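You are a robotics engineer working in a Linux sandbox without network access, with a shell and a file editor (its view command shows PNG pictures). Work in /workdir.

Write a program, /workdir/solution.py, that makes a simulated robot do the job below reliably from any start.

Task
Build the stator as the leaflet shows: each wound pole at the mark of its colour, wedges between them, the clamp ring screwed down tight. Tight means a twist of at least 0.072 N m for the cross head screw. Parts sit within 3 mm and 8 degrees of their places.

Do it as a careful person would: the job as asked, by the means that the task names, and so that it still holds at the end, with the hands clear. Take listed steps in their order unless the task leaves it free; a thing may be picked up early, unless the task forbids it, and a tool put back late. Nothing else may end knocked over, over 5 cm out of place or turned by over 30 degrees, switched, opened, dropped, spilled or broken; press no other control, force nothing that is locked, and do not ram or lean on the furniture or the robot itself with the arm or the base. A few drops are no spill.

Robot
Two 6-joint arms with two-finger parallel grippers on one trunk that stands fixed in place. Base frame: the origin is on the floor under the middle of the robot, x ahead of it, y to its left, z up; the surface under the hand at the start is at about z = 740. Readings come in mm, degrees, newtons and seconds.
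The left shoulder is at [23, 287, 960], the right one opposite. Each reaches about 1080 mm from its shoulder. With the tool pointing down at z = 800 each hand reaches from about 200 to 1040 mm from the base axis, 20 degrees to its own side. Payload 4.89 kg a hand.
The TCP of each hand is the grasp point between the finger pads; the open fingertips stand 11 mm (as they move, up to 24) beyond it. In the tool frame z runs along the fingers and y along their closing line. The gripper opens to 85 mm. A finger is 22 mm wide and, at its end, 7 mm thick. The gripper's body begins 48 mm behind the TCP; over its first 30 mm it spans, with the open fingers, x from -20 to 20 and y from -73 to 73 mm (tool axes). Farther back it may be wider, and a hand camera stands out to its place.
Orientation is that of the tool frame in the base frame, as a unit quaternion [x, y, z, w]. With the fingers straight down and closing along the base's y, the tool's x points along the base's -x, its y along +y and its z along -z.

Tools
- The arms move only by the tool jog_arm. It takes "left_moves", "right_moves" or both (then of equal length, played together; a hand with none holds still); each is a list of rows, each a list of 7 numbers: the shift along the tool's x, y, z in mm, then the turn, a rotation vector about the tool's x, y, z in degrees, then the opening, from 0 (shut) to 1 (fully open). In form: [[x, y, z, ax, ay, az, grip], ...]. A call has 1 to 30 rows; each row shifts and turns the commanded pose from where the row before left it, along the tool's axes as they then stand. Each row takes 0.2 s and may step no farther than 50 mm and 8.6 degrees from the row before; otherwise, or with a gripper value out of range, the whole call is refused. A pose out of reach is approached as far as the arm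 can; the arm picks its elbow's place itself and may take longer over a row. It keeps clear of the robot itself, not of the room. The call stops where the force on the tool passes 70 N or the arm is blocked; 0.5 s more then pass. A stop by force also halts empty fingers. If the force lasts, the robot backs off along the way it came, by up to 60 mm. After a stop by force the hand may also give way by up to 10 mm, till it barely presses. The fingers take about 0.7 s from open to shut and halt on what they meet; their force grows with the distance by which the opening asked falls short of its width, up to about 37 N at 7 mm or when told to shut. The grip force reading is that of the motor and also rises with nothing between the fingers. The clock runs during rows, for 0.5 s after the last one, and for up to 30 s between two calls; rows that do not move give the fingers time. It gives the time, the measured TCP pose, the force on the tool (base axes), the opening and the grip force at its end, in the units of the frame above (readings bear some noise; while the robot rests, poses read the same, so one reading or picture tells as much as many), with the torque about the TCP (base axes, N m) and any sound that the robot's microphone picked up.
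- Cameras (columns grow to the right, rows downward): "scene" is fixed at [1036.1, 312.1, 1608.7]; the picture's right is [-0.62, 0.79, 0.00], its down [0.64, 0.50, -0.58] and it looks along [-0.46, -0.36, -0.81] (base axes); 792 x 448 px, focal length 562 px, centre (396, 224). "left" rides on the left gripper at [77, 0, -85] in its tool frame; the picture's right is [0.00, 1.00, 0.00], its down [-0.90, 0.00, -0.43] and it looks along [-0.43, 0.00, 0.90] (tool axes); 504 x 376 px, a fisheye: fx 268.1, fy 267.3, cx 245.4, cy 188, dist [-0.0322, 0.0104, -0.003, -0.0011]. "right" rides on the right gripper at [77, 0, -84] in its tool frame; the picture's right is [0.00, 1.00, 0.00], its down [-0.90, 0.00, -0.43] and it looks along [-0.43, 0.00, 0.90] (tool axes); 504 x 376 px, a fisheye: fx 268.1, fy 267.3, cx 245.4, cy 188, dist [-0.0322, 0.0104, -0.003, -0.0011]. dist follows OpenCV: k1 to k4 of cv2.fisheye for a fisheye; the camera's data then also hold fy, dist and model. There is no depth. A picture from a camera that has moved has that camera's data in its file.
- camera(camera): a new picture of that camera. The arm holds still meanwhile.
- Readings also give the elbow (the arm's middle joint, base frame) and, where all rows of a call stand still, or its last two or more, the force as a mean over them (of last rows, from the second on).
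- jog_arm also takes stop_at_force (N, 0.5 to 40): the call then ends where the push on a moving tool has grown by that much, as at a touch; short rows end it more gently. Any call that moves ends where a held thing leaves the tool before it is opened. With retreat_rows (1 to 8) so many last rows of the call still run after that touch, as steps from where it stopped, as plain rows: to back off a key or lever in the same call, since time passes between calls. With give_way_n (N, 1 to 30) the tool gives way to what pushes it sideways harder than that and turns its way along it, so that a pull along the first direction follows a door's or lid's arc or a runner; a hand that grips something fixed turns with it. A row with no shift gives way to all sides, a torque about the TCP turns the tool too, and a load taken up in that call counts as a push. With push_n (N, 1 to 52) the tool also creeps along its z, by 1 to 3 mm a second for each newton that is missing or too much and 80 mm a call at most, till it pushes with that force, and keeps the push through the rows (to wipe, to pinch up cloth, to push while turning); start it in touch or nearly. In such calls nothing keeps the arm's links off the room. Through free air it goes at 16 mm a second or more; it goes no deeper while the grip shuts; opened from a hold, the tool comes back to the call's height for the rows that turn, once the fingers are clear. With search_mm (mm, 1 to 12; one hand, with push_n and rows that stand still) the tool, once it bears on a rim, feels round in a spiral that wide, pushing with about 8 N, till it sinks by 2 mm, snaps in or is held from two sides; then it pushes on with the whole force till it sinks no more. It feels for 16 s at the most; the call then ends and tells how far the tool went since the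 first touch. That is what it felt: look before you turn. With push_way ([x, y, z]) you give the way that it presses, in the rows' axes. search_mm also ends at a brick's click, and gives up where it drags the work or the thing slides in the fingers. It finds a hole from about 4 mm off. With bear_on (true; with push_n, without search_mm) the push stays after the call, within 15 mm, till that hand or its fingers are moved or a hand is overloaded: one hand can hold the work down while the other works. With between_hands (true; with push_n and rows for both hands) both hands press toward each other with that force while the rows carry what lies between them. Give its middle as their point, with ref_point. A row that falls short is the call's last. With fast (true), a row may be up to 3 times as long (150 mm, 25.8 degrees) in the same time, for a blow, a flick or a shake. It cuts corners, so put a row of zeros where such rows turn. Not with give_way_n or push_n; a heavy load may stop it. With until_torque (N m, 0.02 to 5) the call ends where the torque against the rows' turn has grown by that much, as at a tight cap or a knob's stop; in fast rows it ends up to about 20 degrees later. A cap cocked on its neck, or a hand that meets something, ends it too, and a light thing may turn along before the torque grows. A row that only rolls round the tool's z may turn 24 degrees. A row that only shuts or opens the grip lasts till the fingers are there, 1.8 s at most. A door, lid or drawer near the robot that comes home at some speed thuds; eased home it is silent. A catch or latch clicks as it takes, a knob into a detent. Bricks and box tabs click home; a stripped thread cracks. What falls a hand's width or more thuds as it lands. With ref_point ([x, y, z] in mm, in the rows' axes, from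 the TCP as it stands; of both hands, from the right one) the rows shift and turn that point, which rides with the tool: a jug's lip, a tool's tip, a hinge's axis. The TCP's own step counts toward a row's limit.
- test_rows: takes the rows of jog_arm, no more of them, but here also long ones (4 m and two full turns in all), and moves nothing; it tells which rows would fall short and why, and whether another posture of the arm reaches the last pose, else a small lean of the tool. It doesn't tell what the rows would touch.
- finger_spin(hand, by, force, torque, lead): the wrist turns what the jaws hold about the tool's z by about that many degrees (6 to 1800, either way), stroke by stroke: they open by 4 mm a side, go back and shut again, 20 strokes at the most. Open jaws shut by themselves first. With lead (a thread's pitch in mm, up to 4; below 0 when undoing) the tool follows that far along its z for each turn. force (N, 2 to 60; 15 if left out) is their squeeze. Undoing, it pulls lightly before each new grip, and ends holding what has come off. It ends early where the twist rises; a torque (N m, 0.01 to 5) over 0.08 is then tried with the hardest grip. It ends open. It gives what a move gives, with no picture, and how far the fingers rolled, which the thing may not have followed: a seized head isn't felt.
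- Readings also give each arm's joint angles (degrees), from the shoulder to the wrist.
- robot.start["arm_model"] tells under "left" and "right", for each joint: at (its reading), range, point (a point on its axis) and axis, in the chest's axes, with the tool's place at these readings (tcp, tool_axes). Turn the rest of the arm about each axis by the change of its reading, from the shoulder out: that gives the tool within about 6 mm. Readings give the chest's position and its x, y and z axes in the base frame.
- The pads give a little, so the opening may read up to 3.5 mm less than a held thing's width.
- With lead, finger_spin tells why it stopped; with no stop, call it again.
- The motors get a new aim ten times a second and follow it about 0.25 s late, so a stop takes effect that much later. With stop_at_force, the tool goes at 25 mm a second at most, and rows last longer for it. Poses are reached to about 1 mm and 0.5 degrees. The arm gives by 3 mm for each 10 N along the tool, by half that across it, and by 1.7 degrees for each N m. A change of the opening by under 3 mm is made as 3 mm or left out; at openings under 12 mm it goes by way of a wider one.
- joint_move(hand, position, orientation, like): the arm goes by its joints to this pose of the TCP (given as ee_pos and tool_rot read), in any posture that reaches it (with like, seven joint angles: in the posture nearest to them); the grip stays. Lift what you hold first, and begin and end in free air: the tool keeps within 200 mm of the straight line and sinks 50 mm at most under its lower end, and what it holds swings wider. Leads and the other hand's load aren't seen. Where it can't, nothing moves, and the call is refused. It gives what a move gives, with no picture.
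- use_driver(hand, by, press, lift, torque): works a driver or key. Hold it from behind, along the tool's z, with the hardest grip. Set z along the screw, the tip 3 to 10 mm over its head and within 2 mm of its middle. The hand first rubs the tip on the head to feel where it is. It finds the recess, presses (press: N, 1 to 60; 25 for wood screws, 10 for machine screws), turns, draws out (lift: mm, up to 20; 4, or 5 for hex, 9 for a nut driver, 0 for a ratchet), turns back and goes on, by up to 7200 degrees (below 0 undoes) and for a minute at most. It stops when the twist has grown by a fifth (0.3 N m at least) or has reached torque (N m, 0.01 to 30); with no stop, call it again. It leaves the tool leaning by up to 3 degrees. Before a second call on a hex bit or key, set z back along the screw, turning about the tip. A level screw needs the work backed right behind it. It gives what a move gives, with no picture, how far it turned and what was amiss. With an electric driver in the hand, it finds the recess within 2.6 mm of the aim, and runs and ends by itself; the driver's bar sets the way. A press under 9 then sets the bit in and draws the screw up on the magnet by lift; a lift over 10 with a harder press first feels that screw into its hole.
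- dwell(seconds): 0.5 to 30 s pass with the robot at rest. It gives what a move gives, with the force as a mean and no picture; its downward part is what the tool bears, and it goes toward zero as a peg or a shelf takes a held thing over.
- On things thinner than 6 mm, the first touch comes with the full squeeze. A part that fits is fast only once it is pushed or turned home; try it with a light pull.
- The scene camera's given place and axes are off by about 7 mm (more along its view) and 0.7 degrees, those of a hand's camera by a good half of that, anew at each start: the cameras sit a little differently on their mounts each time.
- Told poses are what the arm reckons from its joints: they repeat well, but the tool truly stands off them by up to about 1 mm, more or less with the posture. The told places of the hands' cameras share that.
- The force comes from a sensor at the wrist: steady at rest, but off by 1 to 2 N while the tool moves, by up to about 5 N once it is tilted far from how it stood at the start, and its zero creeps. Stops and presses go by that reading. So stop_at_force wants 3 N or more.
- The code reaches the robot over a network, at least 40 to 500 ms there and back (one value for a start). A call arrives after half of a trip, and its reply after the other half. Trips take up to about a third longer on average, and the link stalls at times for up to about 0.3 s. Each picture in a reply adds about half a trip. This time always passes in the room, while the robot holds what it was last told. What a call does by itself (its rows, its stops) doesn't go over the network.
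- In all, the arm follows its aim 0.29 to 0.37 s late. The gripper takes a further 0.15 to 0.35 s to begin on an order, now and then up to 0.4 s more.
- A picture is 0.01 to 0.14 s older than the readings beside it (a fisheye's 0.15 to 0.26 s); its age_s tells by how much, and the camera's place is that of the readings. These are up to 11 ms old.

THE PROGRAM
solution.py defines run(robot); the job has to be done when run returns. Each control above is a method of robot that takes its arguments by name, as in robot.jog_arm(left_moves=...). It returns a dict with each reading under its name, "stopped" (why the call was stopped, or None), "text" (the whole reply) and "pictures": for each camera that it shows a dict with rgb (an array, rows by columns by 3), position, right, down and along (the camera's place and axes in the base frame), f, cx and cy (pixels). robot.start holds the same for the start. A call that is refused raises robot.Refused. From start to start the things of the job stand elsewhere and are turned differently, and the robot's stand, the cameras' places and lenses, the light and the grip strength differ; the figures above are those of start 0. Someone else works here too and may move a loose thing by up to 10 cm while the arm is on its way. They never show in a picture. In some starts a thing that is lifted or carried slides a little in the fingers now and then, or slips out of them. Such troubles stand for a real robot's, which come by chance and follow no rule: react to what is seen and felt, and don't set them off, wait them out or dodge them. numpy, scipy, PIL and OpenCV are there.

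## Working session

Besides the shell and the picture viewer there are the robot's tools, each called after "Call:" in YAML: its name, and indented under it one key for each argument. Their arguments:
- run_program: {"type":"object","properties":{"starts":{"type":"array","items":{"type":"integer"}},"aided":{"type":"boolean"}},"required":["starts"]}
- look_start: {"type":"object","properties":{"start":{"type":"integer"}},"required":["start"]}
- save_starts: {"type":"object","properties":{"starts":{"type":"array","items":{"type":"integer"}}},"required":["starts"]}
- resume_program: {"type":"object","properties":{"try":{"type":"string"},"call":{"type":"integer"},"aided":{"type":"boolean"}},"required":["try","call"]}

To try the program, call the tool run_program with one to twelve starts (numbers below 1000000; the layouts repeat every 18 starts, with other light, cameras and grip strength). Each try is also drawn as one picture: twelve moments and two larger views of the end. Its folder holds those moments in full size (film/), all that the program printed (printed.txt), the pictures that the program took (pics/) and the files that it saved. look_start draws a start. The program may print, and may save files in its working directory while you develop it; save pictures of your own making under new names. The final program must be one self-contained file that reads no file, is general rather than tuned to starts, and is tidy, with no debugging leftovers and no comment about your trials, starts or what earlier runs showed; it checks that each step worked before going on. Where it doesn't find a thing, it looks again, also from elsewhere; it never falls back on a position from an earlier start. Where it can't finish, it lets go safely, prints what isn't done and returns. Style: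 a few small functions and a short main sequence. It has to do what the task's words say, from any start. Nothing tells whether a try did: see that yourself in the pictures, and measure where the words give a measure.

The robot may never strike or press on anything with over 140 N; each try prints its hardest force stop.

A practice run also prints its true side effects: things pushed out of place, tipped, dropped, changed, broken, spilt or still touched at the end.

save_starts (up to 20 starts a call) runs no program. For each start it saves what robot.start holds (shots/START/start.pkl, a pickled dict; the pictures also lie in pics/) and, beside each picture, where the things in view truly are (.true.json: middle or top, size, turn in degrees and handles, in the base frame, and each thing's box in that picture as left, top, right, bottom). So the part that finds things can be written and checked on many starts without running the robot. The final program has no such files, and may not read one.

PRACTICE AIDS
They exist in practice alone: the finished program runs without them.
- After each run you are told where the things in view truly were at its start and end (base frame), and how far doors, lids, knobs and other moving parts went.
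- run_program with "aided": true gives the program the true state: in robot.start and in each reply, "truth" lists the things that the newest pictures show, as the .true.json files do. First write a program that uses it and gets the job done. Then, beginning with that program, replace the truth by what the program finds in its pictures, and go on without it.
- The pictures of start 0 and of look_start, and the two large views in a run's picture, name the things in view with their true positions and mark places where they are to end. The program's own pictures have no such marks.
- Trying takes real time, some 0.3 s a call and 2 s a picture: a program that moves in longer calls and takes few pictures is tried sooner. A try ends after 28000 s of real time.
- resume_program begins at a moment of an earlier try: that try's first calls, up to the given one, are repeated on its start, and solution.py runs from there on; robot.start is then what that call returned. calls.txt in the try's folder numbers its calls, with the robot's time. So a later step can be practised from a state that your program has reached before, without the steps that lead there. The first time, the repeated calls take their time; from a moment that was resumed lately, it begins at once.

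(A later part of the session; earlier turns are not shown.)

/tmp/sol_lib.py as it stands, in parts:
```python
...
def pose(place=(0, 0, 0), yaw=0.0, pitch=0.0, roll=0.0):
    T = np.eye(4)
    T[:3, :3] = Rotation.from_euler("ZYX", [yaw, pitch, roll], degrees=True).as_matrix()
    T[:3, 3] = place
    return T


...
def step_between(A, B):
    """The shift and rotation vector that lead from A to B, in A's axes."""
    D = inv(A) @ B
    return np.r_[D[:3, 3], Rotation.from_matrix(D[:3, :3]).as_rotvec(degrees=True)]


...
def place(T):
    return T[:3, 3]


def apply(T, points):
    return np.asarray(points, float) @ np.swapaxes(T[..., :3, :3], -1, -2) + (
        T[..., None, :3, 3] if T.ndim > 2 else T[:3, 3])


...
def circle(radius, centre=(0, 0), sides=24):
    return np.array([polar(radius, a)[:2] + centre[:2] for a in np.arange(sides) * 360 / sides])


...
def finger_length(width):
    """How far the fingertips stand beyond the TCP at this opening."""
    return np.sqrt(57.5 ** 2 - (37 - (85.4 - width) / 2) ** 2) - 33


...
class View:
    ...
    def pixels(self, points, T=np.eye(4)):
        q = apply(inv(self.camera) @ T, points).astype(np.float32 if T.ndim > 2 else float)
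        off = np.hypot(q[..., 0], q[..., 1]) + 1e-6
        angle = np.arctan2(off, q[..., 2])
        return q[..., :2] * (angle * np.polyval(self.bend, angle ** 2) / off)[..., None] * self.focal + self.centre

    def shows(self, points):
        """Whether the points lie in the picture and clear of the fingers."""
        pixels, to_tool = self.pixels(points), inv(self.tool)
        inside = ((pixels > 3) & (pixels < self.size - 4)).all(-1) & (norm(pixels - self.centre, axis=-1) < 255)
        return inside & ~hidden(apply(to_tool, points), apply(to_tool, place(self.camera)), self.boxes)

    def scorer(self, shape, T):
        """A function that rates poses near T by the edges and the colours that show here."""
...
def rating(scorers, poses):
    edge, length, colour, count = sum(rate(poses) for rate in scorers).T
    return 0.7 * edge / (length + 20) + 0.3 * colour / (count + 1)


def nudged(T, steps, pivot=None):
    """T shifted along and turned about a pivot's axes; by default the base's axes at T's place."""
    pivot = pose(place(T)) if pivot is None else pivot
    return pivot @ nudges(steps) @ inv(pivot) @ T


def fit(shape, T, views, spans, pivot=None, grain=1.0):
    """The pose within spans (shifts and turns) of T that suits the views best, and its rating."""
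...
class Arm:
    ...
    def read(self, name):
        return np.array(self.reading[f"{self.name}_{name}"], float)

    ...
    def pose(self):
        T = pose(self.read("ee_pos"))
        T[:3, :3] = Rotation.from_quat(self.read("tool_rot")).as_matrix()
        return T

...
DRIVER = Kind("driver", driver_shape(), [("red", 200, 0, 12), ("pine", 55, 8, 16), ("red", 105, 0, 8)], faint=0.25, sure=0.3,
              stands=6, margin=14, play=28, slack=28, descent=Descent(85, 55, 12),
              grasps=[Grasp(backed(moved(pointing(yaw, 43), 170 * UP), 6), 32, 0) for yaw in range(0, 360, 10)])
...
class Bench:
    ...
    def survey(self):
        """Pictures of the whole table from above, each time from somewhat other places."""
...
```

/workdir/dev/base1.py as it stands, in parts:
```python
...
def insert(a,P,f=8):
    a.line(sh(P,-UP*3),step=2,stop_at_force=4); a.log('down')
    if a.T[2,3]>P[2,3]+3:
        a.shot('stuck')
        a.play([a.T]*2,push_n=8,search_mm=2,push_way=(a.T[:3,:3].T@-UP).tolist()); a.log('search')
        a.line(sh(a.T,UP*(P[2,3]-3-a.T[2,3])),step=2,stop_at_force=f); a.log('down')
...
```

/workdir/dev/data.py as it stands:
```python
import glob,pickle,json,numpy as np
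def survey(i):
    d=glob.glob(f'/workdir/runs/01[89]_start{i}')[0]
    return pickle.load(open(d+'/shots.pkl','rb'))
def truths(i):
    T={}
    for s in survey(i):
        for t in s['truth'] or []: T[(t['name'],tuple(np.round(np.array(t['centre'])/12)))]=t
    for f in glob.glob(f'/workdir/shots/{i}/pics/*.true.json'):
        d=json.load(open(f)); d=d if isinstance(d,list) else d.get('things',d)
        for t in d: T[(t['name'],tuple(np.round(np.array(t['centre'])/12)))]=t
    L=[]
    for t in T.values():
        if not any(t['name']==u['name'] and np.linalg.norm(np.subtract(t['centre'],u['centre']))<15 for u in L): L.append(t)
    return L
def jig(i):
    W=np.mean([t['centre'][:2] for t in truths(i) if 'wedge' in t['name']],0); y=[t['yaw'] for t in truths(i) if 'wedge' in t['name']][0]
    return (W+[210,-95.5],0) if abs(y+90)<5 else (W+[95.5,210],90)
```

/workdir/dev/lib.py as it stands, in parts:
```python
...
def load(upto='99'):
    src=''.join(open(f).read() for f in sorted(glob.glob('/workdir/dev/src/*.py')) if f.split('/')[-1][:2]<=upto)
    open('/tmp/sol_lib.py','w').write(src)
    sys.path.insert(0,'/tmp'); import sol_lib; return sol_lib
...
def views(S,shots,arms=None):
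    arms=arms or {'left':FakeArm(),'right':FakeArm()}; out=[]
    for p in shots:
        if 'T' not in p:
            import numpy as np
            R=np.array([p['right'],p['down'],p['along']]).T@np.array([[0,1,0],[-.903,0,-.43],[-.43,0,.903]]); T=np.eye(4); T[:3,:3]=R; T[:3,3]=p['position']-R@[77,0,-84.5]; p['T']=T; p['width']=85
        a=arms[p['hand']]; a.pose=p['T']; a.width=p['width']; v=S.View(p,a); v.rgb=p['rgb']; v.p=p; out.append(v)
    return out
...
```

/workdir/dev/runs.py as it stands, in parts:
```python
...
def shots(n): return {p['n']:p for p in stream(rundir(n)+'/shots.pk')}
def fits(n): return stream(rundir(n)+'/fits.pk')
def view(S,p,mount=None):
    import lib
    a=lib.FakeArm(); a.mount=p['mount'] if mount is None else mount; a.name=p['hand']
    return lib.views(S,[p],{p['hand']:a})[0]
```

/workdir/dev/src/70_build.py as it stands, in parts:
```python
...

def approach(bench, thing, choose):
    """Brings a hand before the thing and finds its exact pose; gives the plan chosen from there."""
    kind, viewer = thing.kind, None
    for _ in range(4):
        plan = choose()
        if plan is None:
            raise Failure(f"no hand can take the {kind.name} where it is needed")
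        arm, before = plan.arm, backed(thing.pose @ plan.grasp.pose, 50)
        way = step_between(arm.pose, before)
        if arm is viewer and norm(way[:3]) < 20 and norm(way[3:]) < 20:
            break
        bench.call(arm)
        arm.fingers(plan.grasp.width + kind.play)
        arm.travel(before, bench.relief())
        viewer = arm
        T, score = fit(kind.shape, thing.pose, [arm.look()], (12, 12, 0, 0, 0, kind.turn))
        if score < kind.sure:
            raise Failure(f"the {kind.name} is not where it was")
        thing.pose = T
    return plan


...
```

View /tmp/o.png

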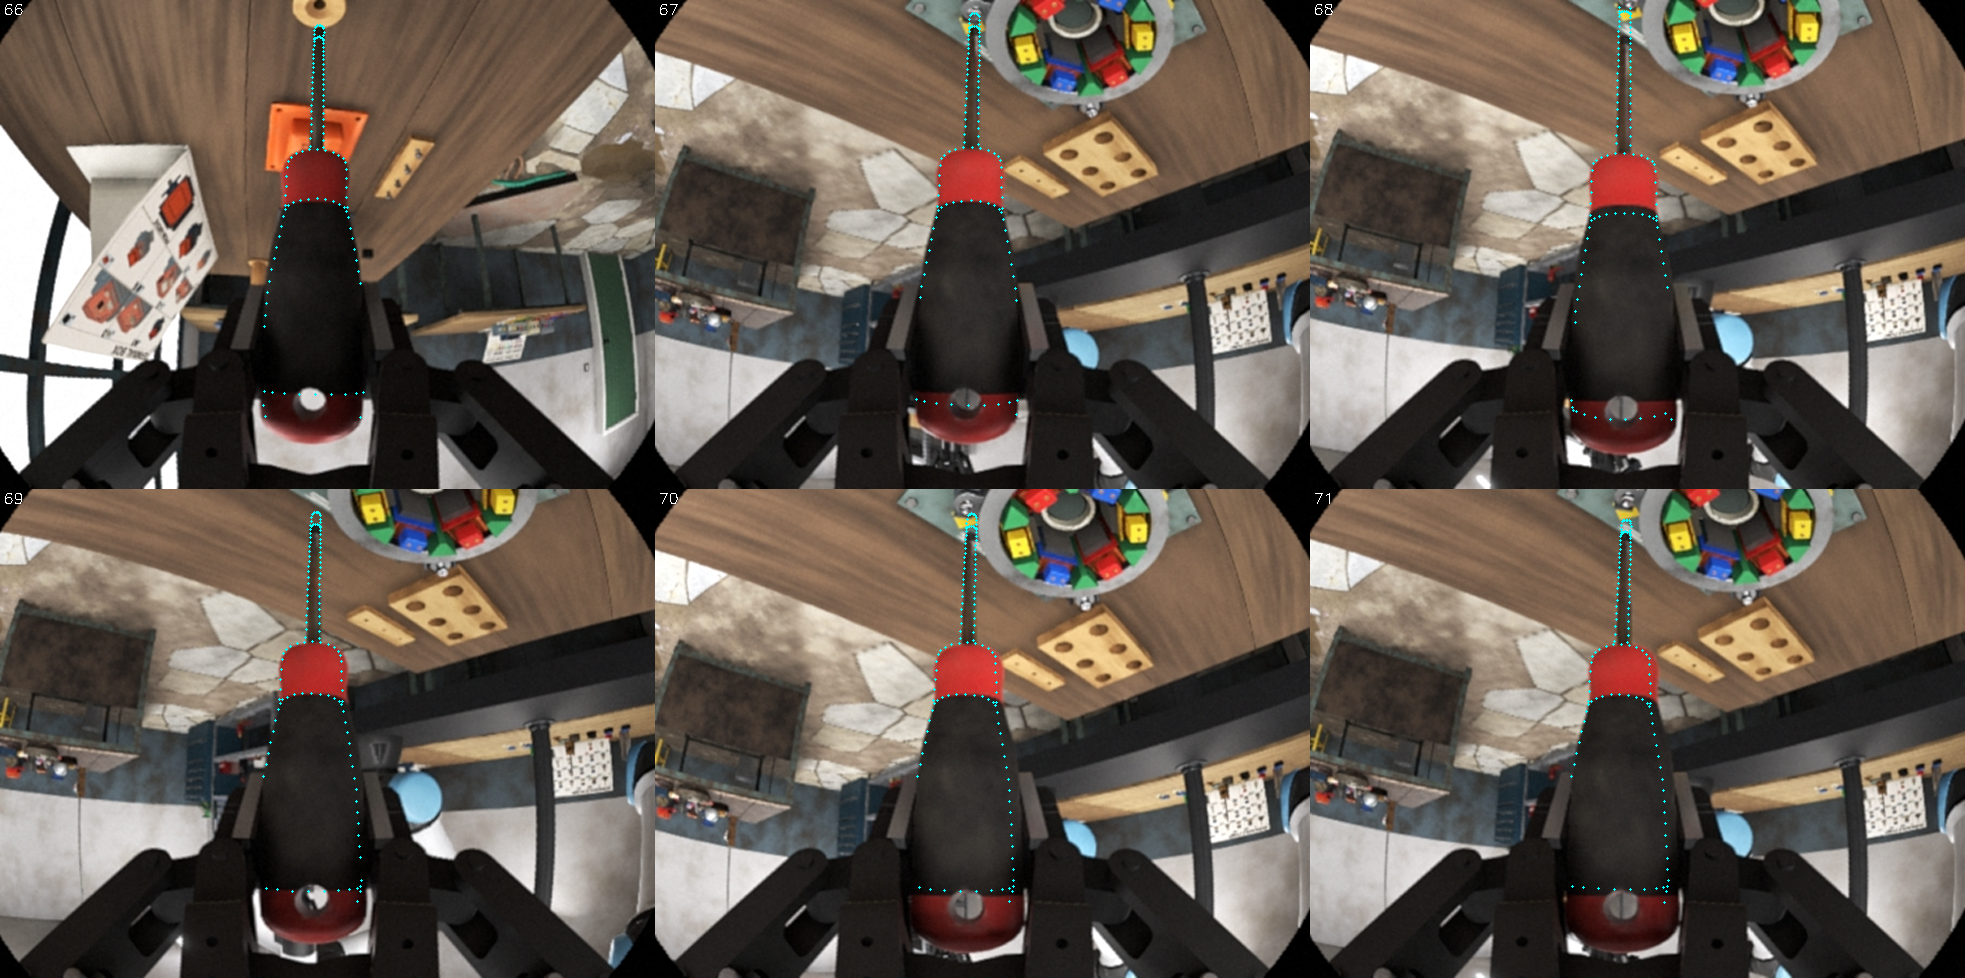

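```bash
cd /workdir/dev; cat > /tmp/b2.py <<'E'
import sys,time; sys.path.insert(0,'/workdir/dev')
import lib,runs,numpy as np,cv2
from numpy.linalg import inv
S=lib.load()
def padsof(p):
    T=p['T']; closing=np.degrees(np.arctan2(-T[0,1],T[1,1]))
    return S.pose(S.apply(T,(0,0,S.finger_length(p['width'])-6)),closing)
def cem(v,shape,T,pivot,sig,n=300,it=14):
    rng=np.random.default_rng(0); cloud=rng.normal(size=(n,6))*sig; cloud[0]=0
    best=np.zeros(6)
    for i in range(it):
        sc=[v.scorer(shape,S.nudged(T,best,pivot))] if i%3==0 else sc
        s=S.rating(sc,S.nudged(T,cloud,pivot)); o=np.argsort(-s); el=cloud[o[:n//8]]; best=el[0]
        cloud=np.vstack([el,rng.multivariate_normal(el.mean(0),1.3*np.cov(el.T),n-len(el))])
    return S.nudged(T,best,pivot),s.max()
r=lambda x:np.round(x,1).tolist()
for run in sys.argv[1:]:
  sh=runs.shots(run); F=[f for f in runs.fits(run) if f['name']=='driver' and ('see_held' in f['who'] or 'held_as' in f['who'])]
  pics=sorted({f['pics'][0] for f in F}); held=inv(S.GRIP)
  for n in pics:
    p=sh[n]; v=runs.view(S,p); pads=padsof(p); sp=S.DRIVER.shape
    t=time.time(); T,s1=S.fit(sp,p['T']@held,[v],(8,0,8,0,6,0),pads); t1=time.time()-t
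    T2,s2=S.fit(sp,T,[v],(1,1,1,1.5,1,0),pads); t2=time.time()-t
    T3,s3=cem(v,sp,T2,pads,np.array([1,.5,1,.5,.7,0])); t3=time.time()-t
    out=[]
    for X,s in((T,s1),(T2,s2),(T3,s3)):
        h=inv(p['T'])@X; out.append(f"{r(h[:3,3])} {r(S.step_between(inv(S.GRIP),h)[3:5])} {s:.2f}")
    print(run,n,' | '.join(out),r([t1,t2,t3])); held=h
E
OMP_NUM_THREADS=1 python3 /tmp/b2.py 023 022 021_start1
```

```text
023 66 [119.2, 0.0, 121.7] [-0.0, 1.6] 0.46 | [121.0, 2.3, 119.9] [0.7, 2.6] 0.60 | [115.4, 2.2, 124.8] [0.7, -0.8] 0.61 [0.1, 0.1, 0.1]
023 67 [114.5, 2.2, 120.9] [0.7, -2.4] 0.64 | [114.2, 1.9, 121.1] [0.7, -2.5] 0.66 | [114.3, 1.9, 121.1] [0.7, -2.5] 0.64 [0.1, 0.1, 0.2]
023 68 [114.7, 1.9, 120.5] [0.7, -1.5] 0.53 | [115.3, 0.4, 119.8] [0.1, -1.2] 0.63 | [115.3, 0.3, 119.7] [0.1, -1.1] 0.63 [0.1, 0.1, 0.1]
023 69 [108.9, 0.3, 119.5] [0.1, -5.4] 0.62 | [109.0, -0.6, 120.2] [-0.4, -5.4] 0.67 | [109.0, -0.6, 120.2] [-0.4, -5.4] 0.67 [0.1, 0.1, 0.1]
023 70 [103.7, -0.6, 124.0] [-0.4, -8.0] 0.62 | [103.6, -0.3, 123.8] [-0.2, -8.2] 0.64 | [103.7, -0.3, 124.1] [-0.2, -8.0] 0.64 [0.1, 0.1, 0.1]
023 71 [109.7, -0.2, 121.5] [-0.2, -5.0] 0.60 | [109.6, 0.0, 120.7] [-0.2, -5.3] 0.64 | [109.5, 0.1, 120.5] [-0.2, -5.5] 0.63 [0.0, 0.1, 0.1]
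023 72 [102.3, 0.1, 122.2] [-0.2, -9.3] 0.56 | [102.4, -0.5, 123.4] [-0.2, -9.0] 0.66 | [102.6, -0.6, 124.9] [-0.3, -8.7] 0.66 [0.1, 0.1, 0.2]
023 73 [98.0, -0.6, 130.2] [-0.3, -10.9] 0.61 | [102.2, 0.3, 124.2] [-0.0, -9.0] 0.66 | [102.4, 0.3, 125.7] [-0.0, -8.8] 0.66 [0.1, 0.1, 0.1]
023 74 [100.8, 0.2, 124.6] [-0.0, -9.8] 0.66 | [100.8, -0.2, 124.9] [-0.2, -9.7] 0.67 | [100.8, -0.1, 124.8] [-0.2, -9.7] 0.67 [0.1, 0.1, 0.1]
023 75 [99.8, -0.1, 126.4] [-0.2, -9.9] 0.66 | [100.2, 0.2, 125.8] [-0.1, -9.7] 0.66 | [100.2, 0.2, 125.8] [-0.1, -9.7] 0.67 [0.1, 0.1, 0.2]
```

```bash
cd /workdir/dev; cat > /tmp/b3.py <<'E'
exec(open('/tmp/b2.py').read().split("for run in sys.argv")[0])
sh=runs.shots('023'); F=[f for f in runs.fits('023') if f['name']=='driver' and 'see_held' in f['who']]
sp=S.DRIVER.shape; ims=[]
def draw(p,v,T):
    k=3.2; im=cv2.resize(np.clip(p['rgb']*1.5,0,255).astype(np.uint8),None,fx=k,fy=k,interpolation=cv2.INTER_CUBIC)
    rate=v.scorer(sp,T); cl={n:c.cell_contents for n,c in zip(rate.__code__.co_freevars,rate.__closure__)}
    for u in v.pixels(cl['edges'][:,:3],T): cv2.circle(im,tuple(np.round((u+.5)*k).astype(int).tolist()),1,(0,255,255),-1)
    return im[:1120,int(190*k):int(300*k)]
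for n,f in ((66,F[1]),(67,F[3]),(74,F[17])):
    p=sh[n]; v=runs.view(S,p); pads=padsof(p)
    T,s1=S.fit(sp,f['R'],[v],(8,0,8,0,12,0),pads); T3,s3=cem(v,sp,T,pads,np.array([2,.5,2,.5,1.5,0]))
    for X in (f['R'],T3):
        h=inv(p['T'])@X; print(n,r(h[:3,3]),r(S.step_between(inv(S.GRIP),h)), S.rating([v.scorer(sp,X)],X[None]))
    ims+=[draw(p,v,f['R']),draw(p,v,T3)][n==74:]
cv2.imwrite('/tmp/o.png',np.hstack(ims)[...,::-1])
E
OMP_NUM_THREADS=1 python3 /tmp/b3.py
```

```text
66 [116.2, 2.2, 129.0] [-1.1, 2.2, 0.8, 0.5, 0.5, -10.0] [0.5843948]
66 [115.3, 1.9, 125.0] [-3.2, 1.9, 4.4, 0.5, -0.9, -10.0] [0.61370786]
67 [122.3, 2.1, 120.2] [-11.5, 2.1, 3.1, 0.5, 3.7, -10.0] [0.57500522]
67 [114.1, 1.8, 121.3] [-4.8, 1.8, 7.8, 0.8, -2.6, -10.0] [0.63385436]
74 [109.7, 0.3, 132.6] [6.1, 0.3, 2.6, 1.0, -1.7, -10.1] [0.52036458]
74 [109.0, 0.1, 130.8] [5.3, 0.1, 4.4, 0.7, -2.9, -10.1] [0.5575306]
```

View /tmp/o.png

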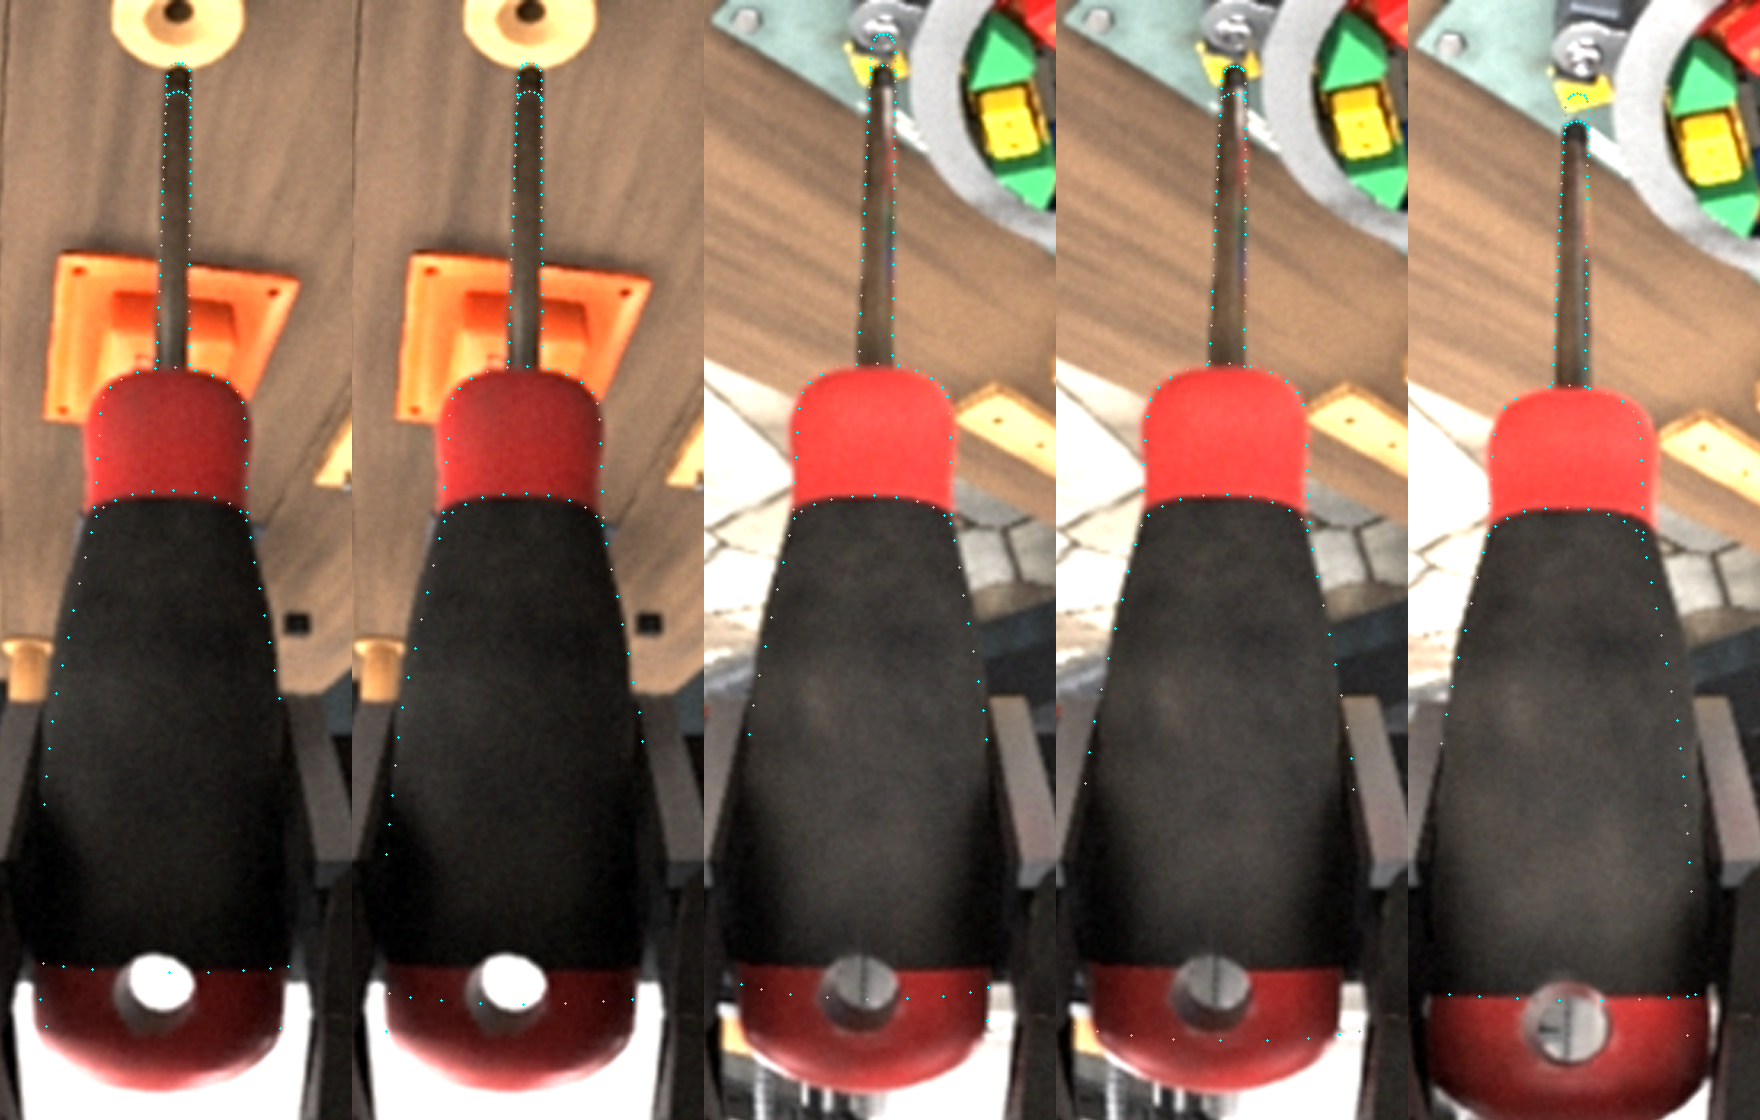

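```bash
cd /workdir/dev; ls; ls ../runs/01[0-7]_start1 | head -80; grep -n "driver" ../runs/022_start1/log.txt | head
```

```text
base0.py
base1.py
build.sh
data.py
debug.py
geo.py
inhand.py
lib.py
mont.py
runs.py
show.py
src
sub.py
sum.sh
vis0.py
../runs/010_start1:
calls.txt
film
film.png
pics
printed.txt
shots.pkl
solution.py

../runs/011_start1:
calls.txt
film
film.png
pics
printed.txt
shots.pkl
solution.py

../runs/012_start1:
calls.txt
film
film.png
pics
printed.txt
shots.pkl
solution.py

../runs/013_start1:
calls.txt
film
film.png
pics
printed.txt
shots.pkl
solution.py

../runs/014_start1:
calls.txt
film
film.png
pics
printed.txt
shots.pkl
solution.py

../runs/015_start1:
calls.txt
film
film.png
pics
printed.txt
shots.pkl
solution.py

../runs/016_start1:
calls.txt
film
film.png
pics
printed.txt
shots.pkl
solution.py

../runs/017_start1:
calls.txt
film
film.png
pics
printed.txt
shots.pkl
solution.py
1:[368 0s] STATE driver
```

```bash
cd /workdir/dev; python3 - <<'E'
import pickle,glob,numpy as np
for n in range(8,18):
    try: sh=pickle.load(open(f'/workdir/runs/{n:03d}_start1/shots.pkl','rb'))
    except Exception as e: print(n,e); continue
    print(n,len(sh),[(p.get('tag'),p['hand'][0],round(p['width'],1)) for p in sh][:14])
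E
tail -30 ../runs/017_start1/printed.txt | cut -c1-200
```

```text
8 9 [('ring', 'r', 13.1), ('up', 'r', 13.1), ('over', 'r', 13.1), ('down', 'r', 13.1), ('placed', 'r', 22.1), ('screw', 'r', 18.9), ('screw', 'r', 8.7), ('over', 'r', 8.7), ('down', 'r', 8.5)]
9 9 [('placed', 'r', 21.6), ('down', 'r', 8.5), ('open', 'r', 17.9), ('down', 'r', 8.5), ('open', 'r', 17.9), ('down', 'r', 8.7), ('open', 'r', 17.9), ('top', 'r', 17.9), ('top', 'r', 17.9)]
10 1 [('driver', 'r', 69.7)]
11 6 [('driver', 'r', 69.7), ('pre', 'r', 69.7), ('held', 'r', 32.4), ('held', 'r', 32.4), ('over', 'r', 32.4), ('scene', 's', 32.4)]
12 6 [('m40', 'r', 32.4), ('80', 'r', 32.4), ('touch', 'r', 32.4), ('turned', 'r', 32.0), ('touch', 'r', 32.0), ('turned', 'r', 32.0)]
13 6 [('pre', 'r', 60.7), ('held', 'r', 29.9), ('up', 'r', 29.9), ('up', 'r', 29.9), ('over', 'r', 29.7), ('scene', 's', 29.7)]
14 5 [('pre', 'r', 60.7), ('held', 'r', 32.9), ('up', 'r', 32.4), ('up', 'r', 32.4), ('over', 'r', 32.4)]
15 1 [('end', 'r', 31.5)]
16 12 [('tip', 'r', 32.4), ('tip', 'r', 32.0), ('tip', 'r', 31.5), ('tip', 'r', 31.5), ('tip', 'r', 31.5), ('tip', 'r', 31.5), ('tip', 'r', 31.5), ('tip', 'r', 31.5), ('tip', 'r', 32.0), ('tip', 'r', 32.0), ('tip', 'r', 32.0), ('tip', 'r', 32.0)]
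17 10 [('tip', 'r', 32.4), ('tip', 'r', 32.0), ('tip', 'r', 32.0), ('tip', 'r', 31.5), ('tip', 'r', 31.5), ('tip', 'r', 31.5), ('tip', 'r', 31.5), ('tip', 'r', 31.5), ('tip', 'r', 31.5), ('tip', 'r', 33.6)]
254.2 aim tip [0.5 0.3 0.6] F [0.4, 0.5, -2.2] M 0.06 w 31.5 screw (-90.0, 800.0) 
256.1 touch tip [ 0.7  0.8 -2.3] F [0.8, 0.4, -1.0] M 0.08 w 31.5 screw (-90.0, 800.0) 6 (right hand): the force on the tool changed
261.7 turned tip [ 2.8 -1.  -2.6] F [-3.4, -0.7, 9.5] M 0.31 w 31.5 screw (94.0, 799.0) 
262.7 lift tip [ 1.1 -2.   6.7] F [-3.0, -1.4, 0.6] M 0.29 w 31.5 screw (94.0, 799.0) 
   vis [ 1.4 -2.8  0.2] 0.37
270.6 aim tip [ 0.2 -0.5  1.7] F [0.3, 0.4, -2.4] M 0.03 w 31.5 screw (94.0, 799.0) 
272.8 touch tip [ 0.5  0.5 -3.3] F [0.2, 1.0, -0.8] M 0.06 w 31.5 screw (94.0, 799.0) 7 (right hand): the force on the tool changed
278.4 turned tip [ 2.1 -2.  -2.9] F [-2.4, -1.5, 9.5] M 0.28 w 31.5 screw (-86.0, 799.0) 
279.4 lift tip [ 0.6 -1.3  6.4] F [-2.7, -1.0, 0.8] M 0.23 w 31.5 screw (-86.0, 799.0) 
   vis [ 2.3 -3.1 -0.4] 0.42
288.5 aim tip [0.5 0.  0.8] F [0.1, 0.8, -2.3] M 0.03 w 31.5 screw (-86.0, 799.0) 
290.6 touch tip [ 1.2 -0.3 -3.2] F [0.6, 0.5, -1.2] M 0.07 w 31.5 screw (-86.0, 799.0) 7 (right hand): the force on the tool changed
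296.2 turned tip [ 2.3 -0.4 -3.1] F [-2.7, -1.4, 9.7] M 0.27 w 31.5 screw (94.0, 799.0) 
297.2 lift tip [0.5 0.7 6.6] F [-2.9, -1.2, 0.9] M 0.27 w 31.5 screw (94.0, 799.0) 
   vis [-5.9 -3.7  6.8] 0.37
305.1 aim tip [-0.   0.1  1.4] F [0.4, 0.3, -2.4] M 0.03 w 31.5 screw (94.0, 799.0) 
307.3 touch tip [ 0.2  0.7 -5.1] F [0.3, 0.8, -0.8] M 0.05 w 31.5 screw (94.0, 799.0) 
312.9 turned tip [ 2.4  0.6 -4.8] F [-2.7, -0.6, 9.4] M 0.29 w 31.5 screw (-86.0, 798.0) 
313.9 lift tip [ 1.4 -0.9  4.7] F [-2.7, -1.0, 0.9] M 0.25 w 31.5 screw (-86.0, 798.0) 
   vis [-1.  -2.9  2.3] 0.37
UPRIGHT
323.8 aim tip [ 0.3  0.4 -1.6] F [0.4, 0.0, -2.8] M 0.04 w 31.5 screw (-86.0, 798.0) 
325.8 touch tip [-0.3  1.1 -5.1] F [0.2, 0.7, -1.5] M 0.02 w 31.5 screw (-86.0, 798.0) 7 (right hand): the force on the tool changed
331.5 turned tip [ 2.4 -0.1 -6.3] F [-2.2, -0.4, 8.3] M 0.74 w 33.6 screw (120.0, 798.0) 
332.5 lift tip [ 0.9 -3.1 -6. ] F [-2.3, -1.3, -27.9] M 0.52 w 34.0 screw (120.0, 798.0) 
   vis [ 2.4 -3.2 -1.7] 0.33
340.4 aim tip [ 0.2 -0.4 -2.1] F [0.4, 0.2, -2.0] M 0.04 w 33.6 screw (120.0, 798.0) 
342.3 touch tip [ 0.3  0.7 -5.5] F [0.2, 0.3, -0.7] M -0.02 w 33.6 screw (120.0, 798.0) 7 (right hand): the force on the tool changed
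347.9 turned tip [ 2.9 -0.5 -9.2] F [-0.6, -3.2, 9.2] M 1.03 w 30.8 screw (101.0, 798.0) 
349.0 lift tip [ 1.6 -5.7 -6.8] F [-1.2, -4.2, -13.4] M 0.51 w 29.7 screw (100.0, 798.0) 
```

```bash
cd /workdir/dev; cat > /tmp/b4.py <<'E'
import sys; sys.path.insert(0,'/workdir/dev')
import pickle,numpy as np,cv2,runs
L=lambda n:pickle.load(open(f'/workdir/runs/{n:03d}_start1/shots.pkl','rb'))
sh=runs.shots('023')
P=[L(13)[2],L(14)[2],L(14)[4],L(17)[3],L(17)[9],sh[66]]
k=2.4
top=np.hstack([cv2.resize(np.clip(p['rgb']*1.5,0,255).astype(np.uint8),None,fx=k,fy=k,interpolation=cv2.INTER_CUBIC)[:,int(185*k):int(305*k)] for p in P])
Q=[L(14)[0],sh[65],L(11)[0]]
bot=np.hstack([cv2.resize(np.clip(p['rgb']*1.5,0,255).astype(np.uint8),(576,430),interpolation=cv2.INTER_CUBIC) for p in Q])
cv2.imwrite('/tmp/o.png',np.vstack([top[:,:1728],bot])[...,::-1])
E
python3 /tmp/b4.py
```

```text
(no output)
```

View /tmp/o.png

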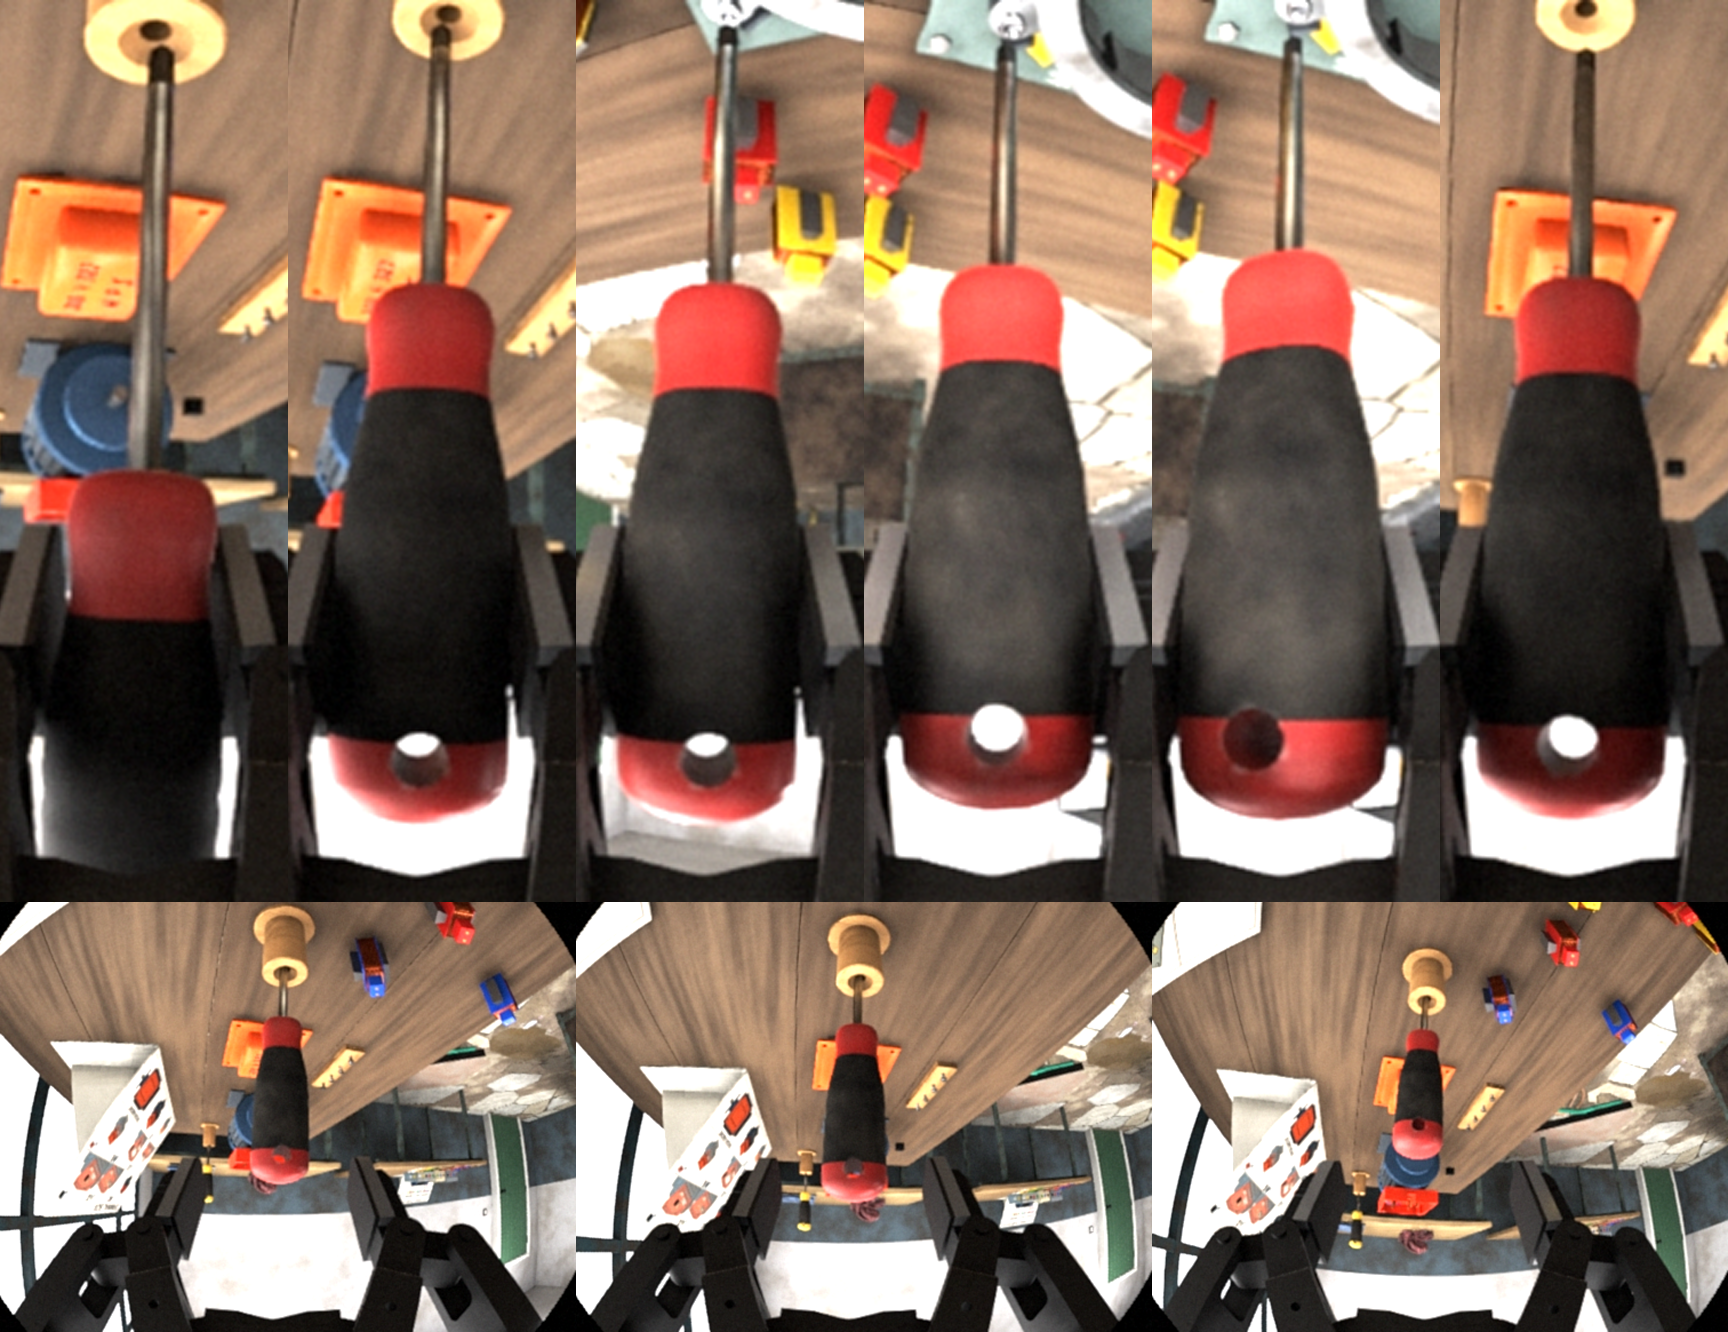

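```bash
cd /workdir/dev; cat > /tmp/b5.py <<'E'
exec(open('/tmp/b2.py').read().split("for run in sys.argv")[0])
sh=runs.shots('023'); F=[f for f in runs.fits('023') if f['name']=='driver']
def unwarp(p,v,T):
    eye=S.apply(inv(T),S.place(v.camera)); d=np.hypot(*eye[:2]); a0=np.arctan2(eye[1],eye[0])
    R,Z=np.meshgrid(np.arange(-22,22.01,.125),np.arange(210,-6,-.2))
    a=a0+np.sign(R)*np.arccos(abs(R)/d)
    P=np.dstack([abs(R)*np.cos(a),abs(R)*np.sin(a),Z]); px=v.pixels(P.reshape(-1,3),T).reshape(*R.shape,2)
    im=cv2.remap(np.clip(p['rgb']*1.7,0,255).astype(np.uint8),px.astype(np.float32),None,cv2.INTER_CUBIC)
    for rr in range(-20,21,2): 
        for z in range(0,210,10): cv2.circle(im,(int((rr+22)*8),int((210-z)*5)),1+(rr%10==0),(0,255,255),-1)
    for z in range(0,210,10): cv2.putText(im,str(z),(0,int((210-z)*5)),0,.4,(255,255,255))
    print(p['n'],'eye',r(eye),round(d,1))
    return im
ims=[]
for n,f in ((65,F[0]),(66,F[2])):
    p=sh[n]; v=runs.view(S,p); ims.append(unwarp(p,v,f['R']))
h=inv(sh[66]['T'])@F[2]['R']
p=sh[67]; ims.append(unwarp(p,runs.view(S,p),p['T']@h))
for run in ('021_start1','021_start4'):
  try:
    s2=runs.shots(run); f=[f for f in runs.fits(run) if f['name']=='driver' and 'approach' in f['who']][0]; p=s2[f['pics'][0]]; ims.append(unwarp(p,runs.view(S,p),f['R']))
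  except Exception as e: print(e)
cv2.imwrite('/tmp/o.png',np.hstack(ims)[...,::-1])
E
OMP_NUM_THREADS=1 python3 /tmp/b5.py
```

```text
65 eye [-153.7, -27.0, 220.7] 156.1
66 eye [-115.7, -18.9, 181.4] 117.2
67 eye [-115.1, -18.8, 181.6] 116.6
list index out of range
list index out of range
```

View /tmp/o.png

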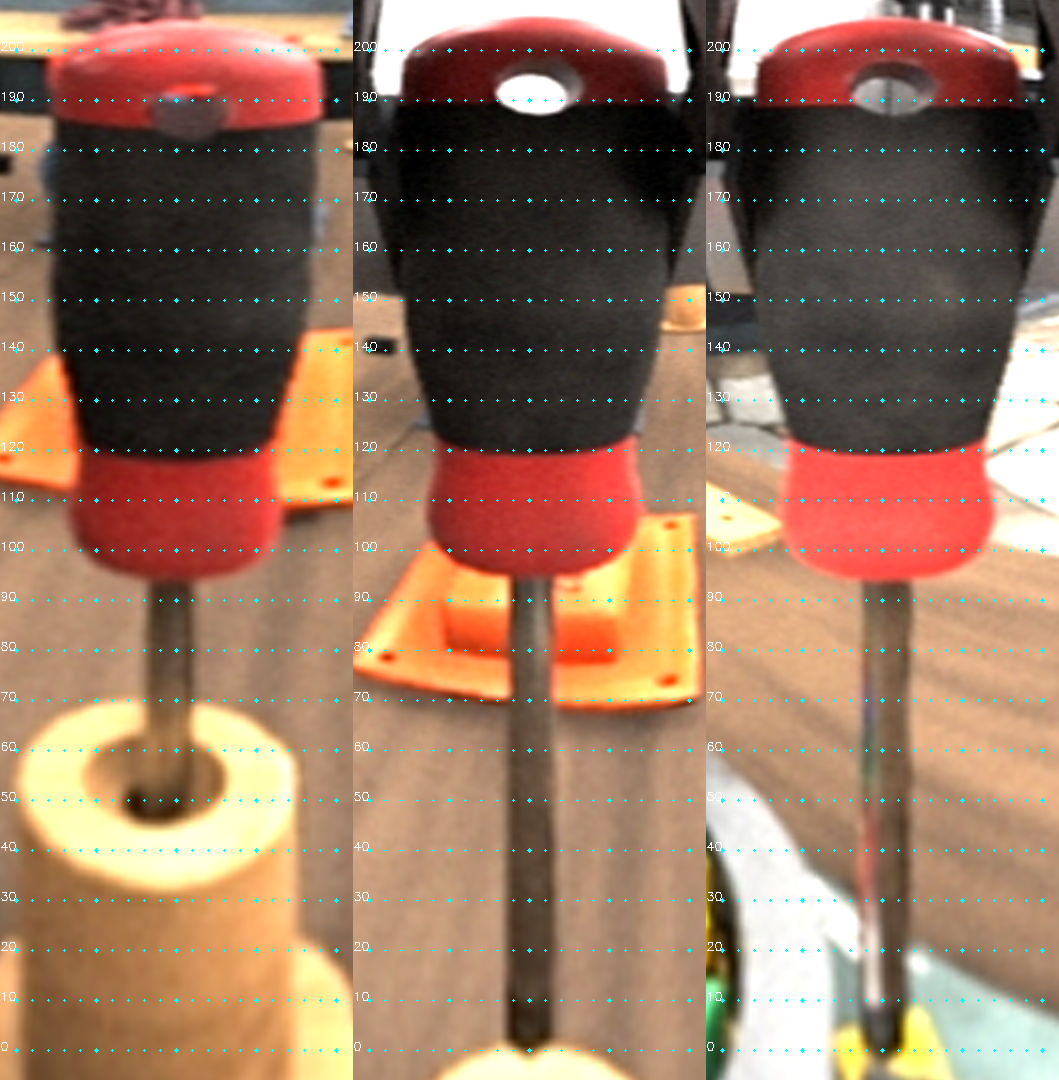

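```bash
cd /workdir/dev; cat > /tmp/b6.py <<'E'
import sys; sys.path.insert(0,'/workdir/dev')
import lib,numpy as np,cv2,data
S=lib.load(); ims=[]
for k in range(18):
    sh=lib.survey(k); V=lib.views(S,sh)
    t=[t for p in sh for t in (p.get('truth') or []) if 'driver' in t['name']]
    if not t: print(k,'none'); continue
    t=t[0]; c=np.array(t['handles'][0],float); c[2]=935
    print(k,t['centre'],t['yaw'],t['tilt'],t['size'],t['handles'])
    V=[v for v in V if v.shows(c[None])[0]]; v=min(V,key=lambda v:np.linalg.norm(S.place(v.camera)-c))
    u=v.pixels(c); d=np.linalg.norm(S.place(v.camera)-c); sc=d/60
    M=np.array([[sc,0,140-u[0]*sc],[0,sc,140-u[1]*sc]]); im=cv2.warpAffine(np.clip(v.rgb*1.3,0,255).astype(np.uint8),M,(280,280),flags=cv2.INTER_CUBIC)
    cv2.putText(im,str(k),(3,14),0,0.5,(255,255,255)); ims.append(im)
ims+=[ims[0]*0]*(18-len(ims))
cv2.imwrite('/tmp/o.png',np.vstack([np.hstack(ims[i:i+6]) for i in (0,6,12)])[...,::-1])
E
OMP_NUM_THREADS=1 python3 /tmp/b6.py
```

```text
0 [945.0, -177.0, 848.0] 161.0 87 [204.0, 34.0, 31.0] [[948.0, -178.0, 905.0]]
1 [945.0, -177.0, 848.0] 161.0 87 [204.0, 34.0, 31.0] [[948.0, -178.0, 905.0]]
2 none
3 [945.0, -177.0, 848.0] 161.0 87 [204.0, 34.0, 31.0] [[948.0, -178.0, 905.0]]
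4 none
5 [995.0, -177.0, 848.0] 161.0 87 [204.0, 34.0, 31.0] [[998.0, -178.0, 905.0]]
6 none
7 [945.0, -177.0, 848.0] 161.0 87 [204.0, 34.0, 31.0] [[948.0, -178.0, 905.0]]
8 none
9 none
10 none
11 none
12 none
13 none
14 [995.0, -227.0, 848.0] 161.0 87 [204.0, 34.0, 31.0] [[998.0, -228.0, 905.0]]
15 [945.0, -227.0, 848.0] 161.0 87 [204.0, 34.0, 31.0] [[948.0, -228.0, 905.0]]
16 [945.0, -177.0, 848.0] 161.0 87 [204.0, 34.0, 31.0] [[948.0, -178.0, 905.0]]
17 [945.0, -177.0, 848.0] 161.0 87 [204.0, 34.0, 31.0] [[948.0, -178.0, 905.0]]
```

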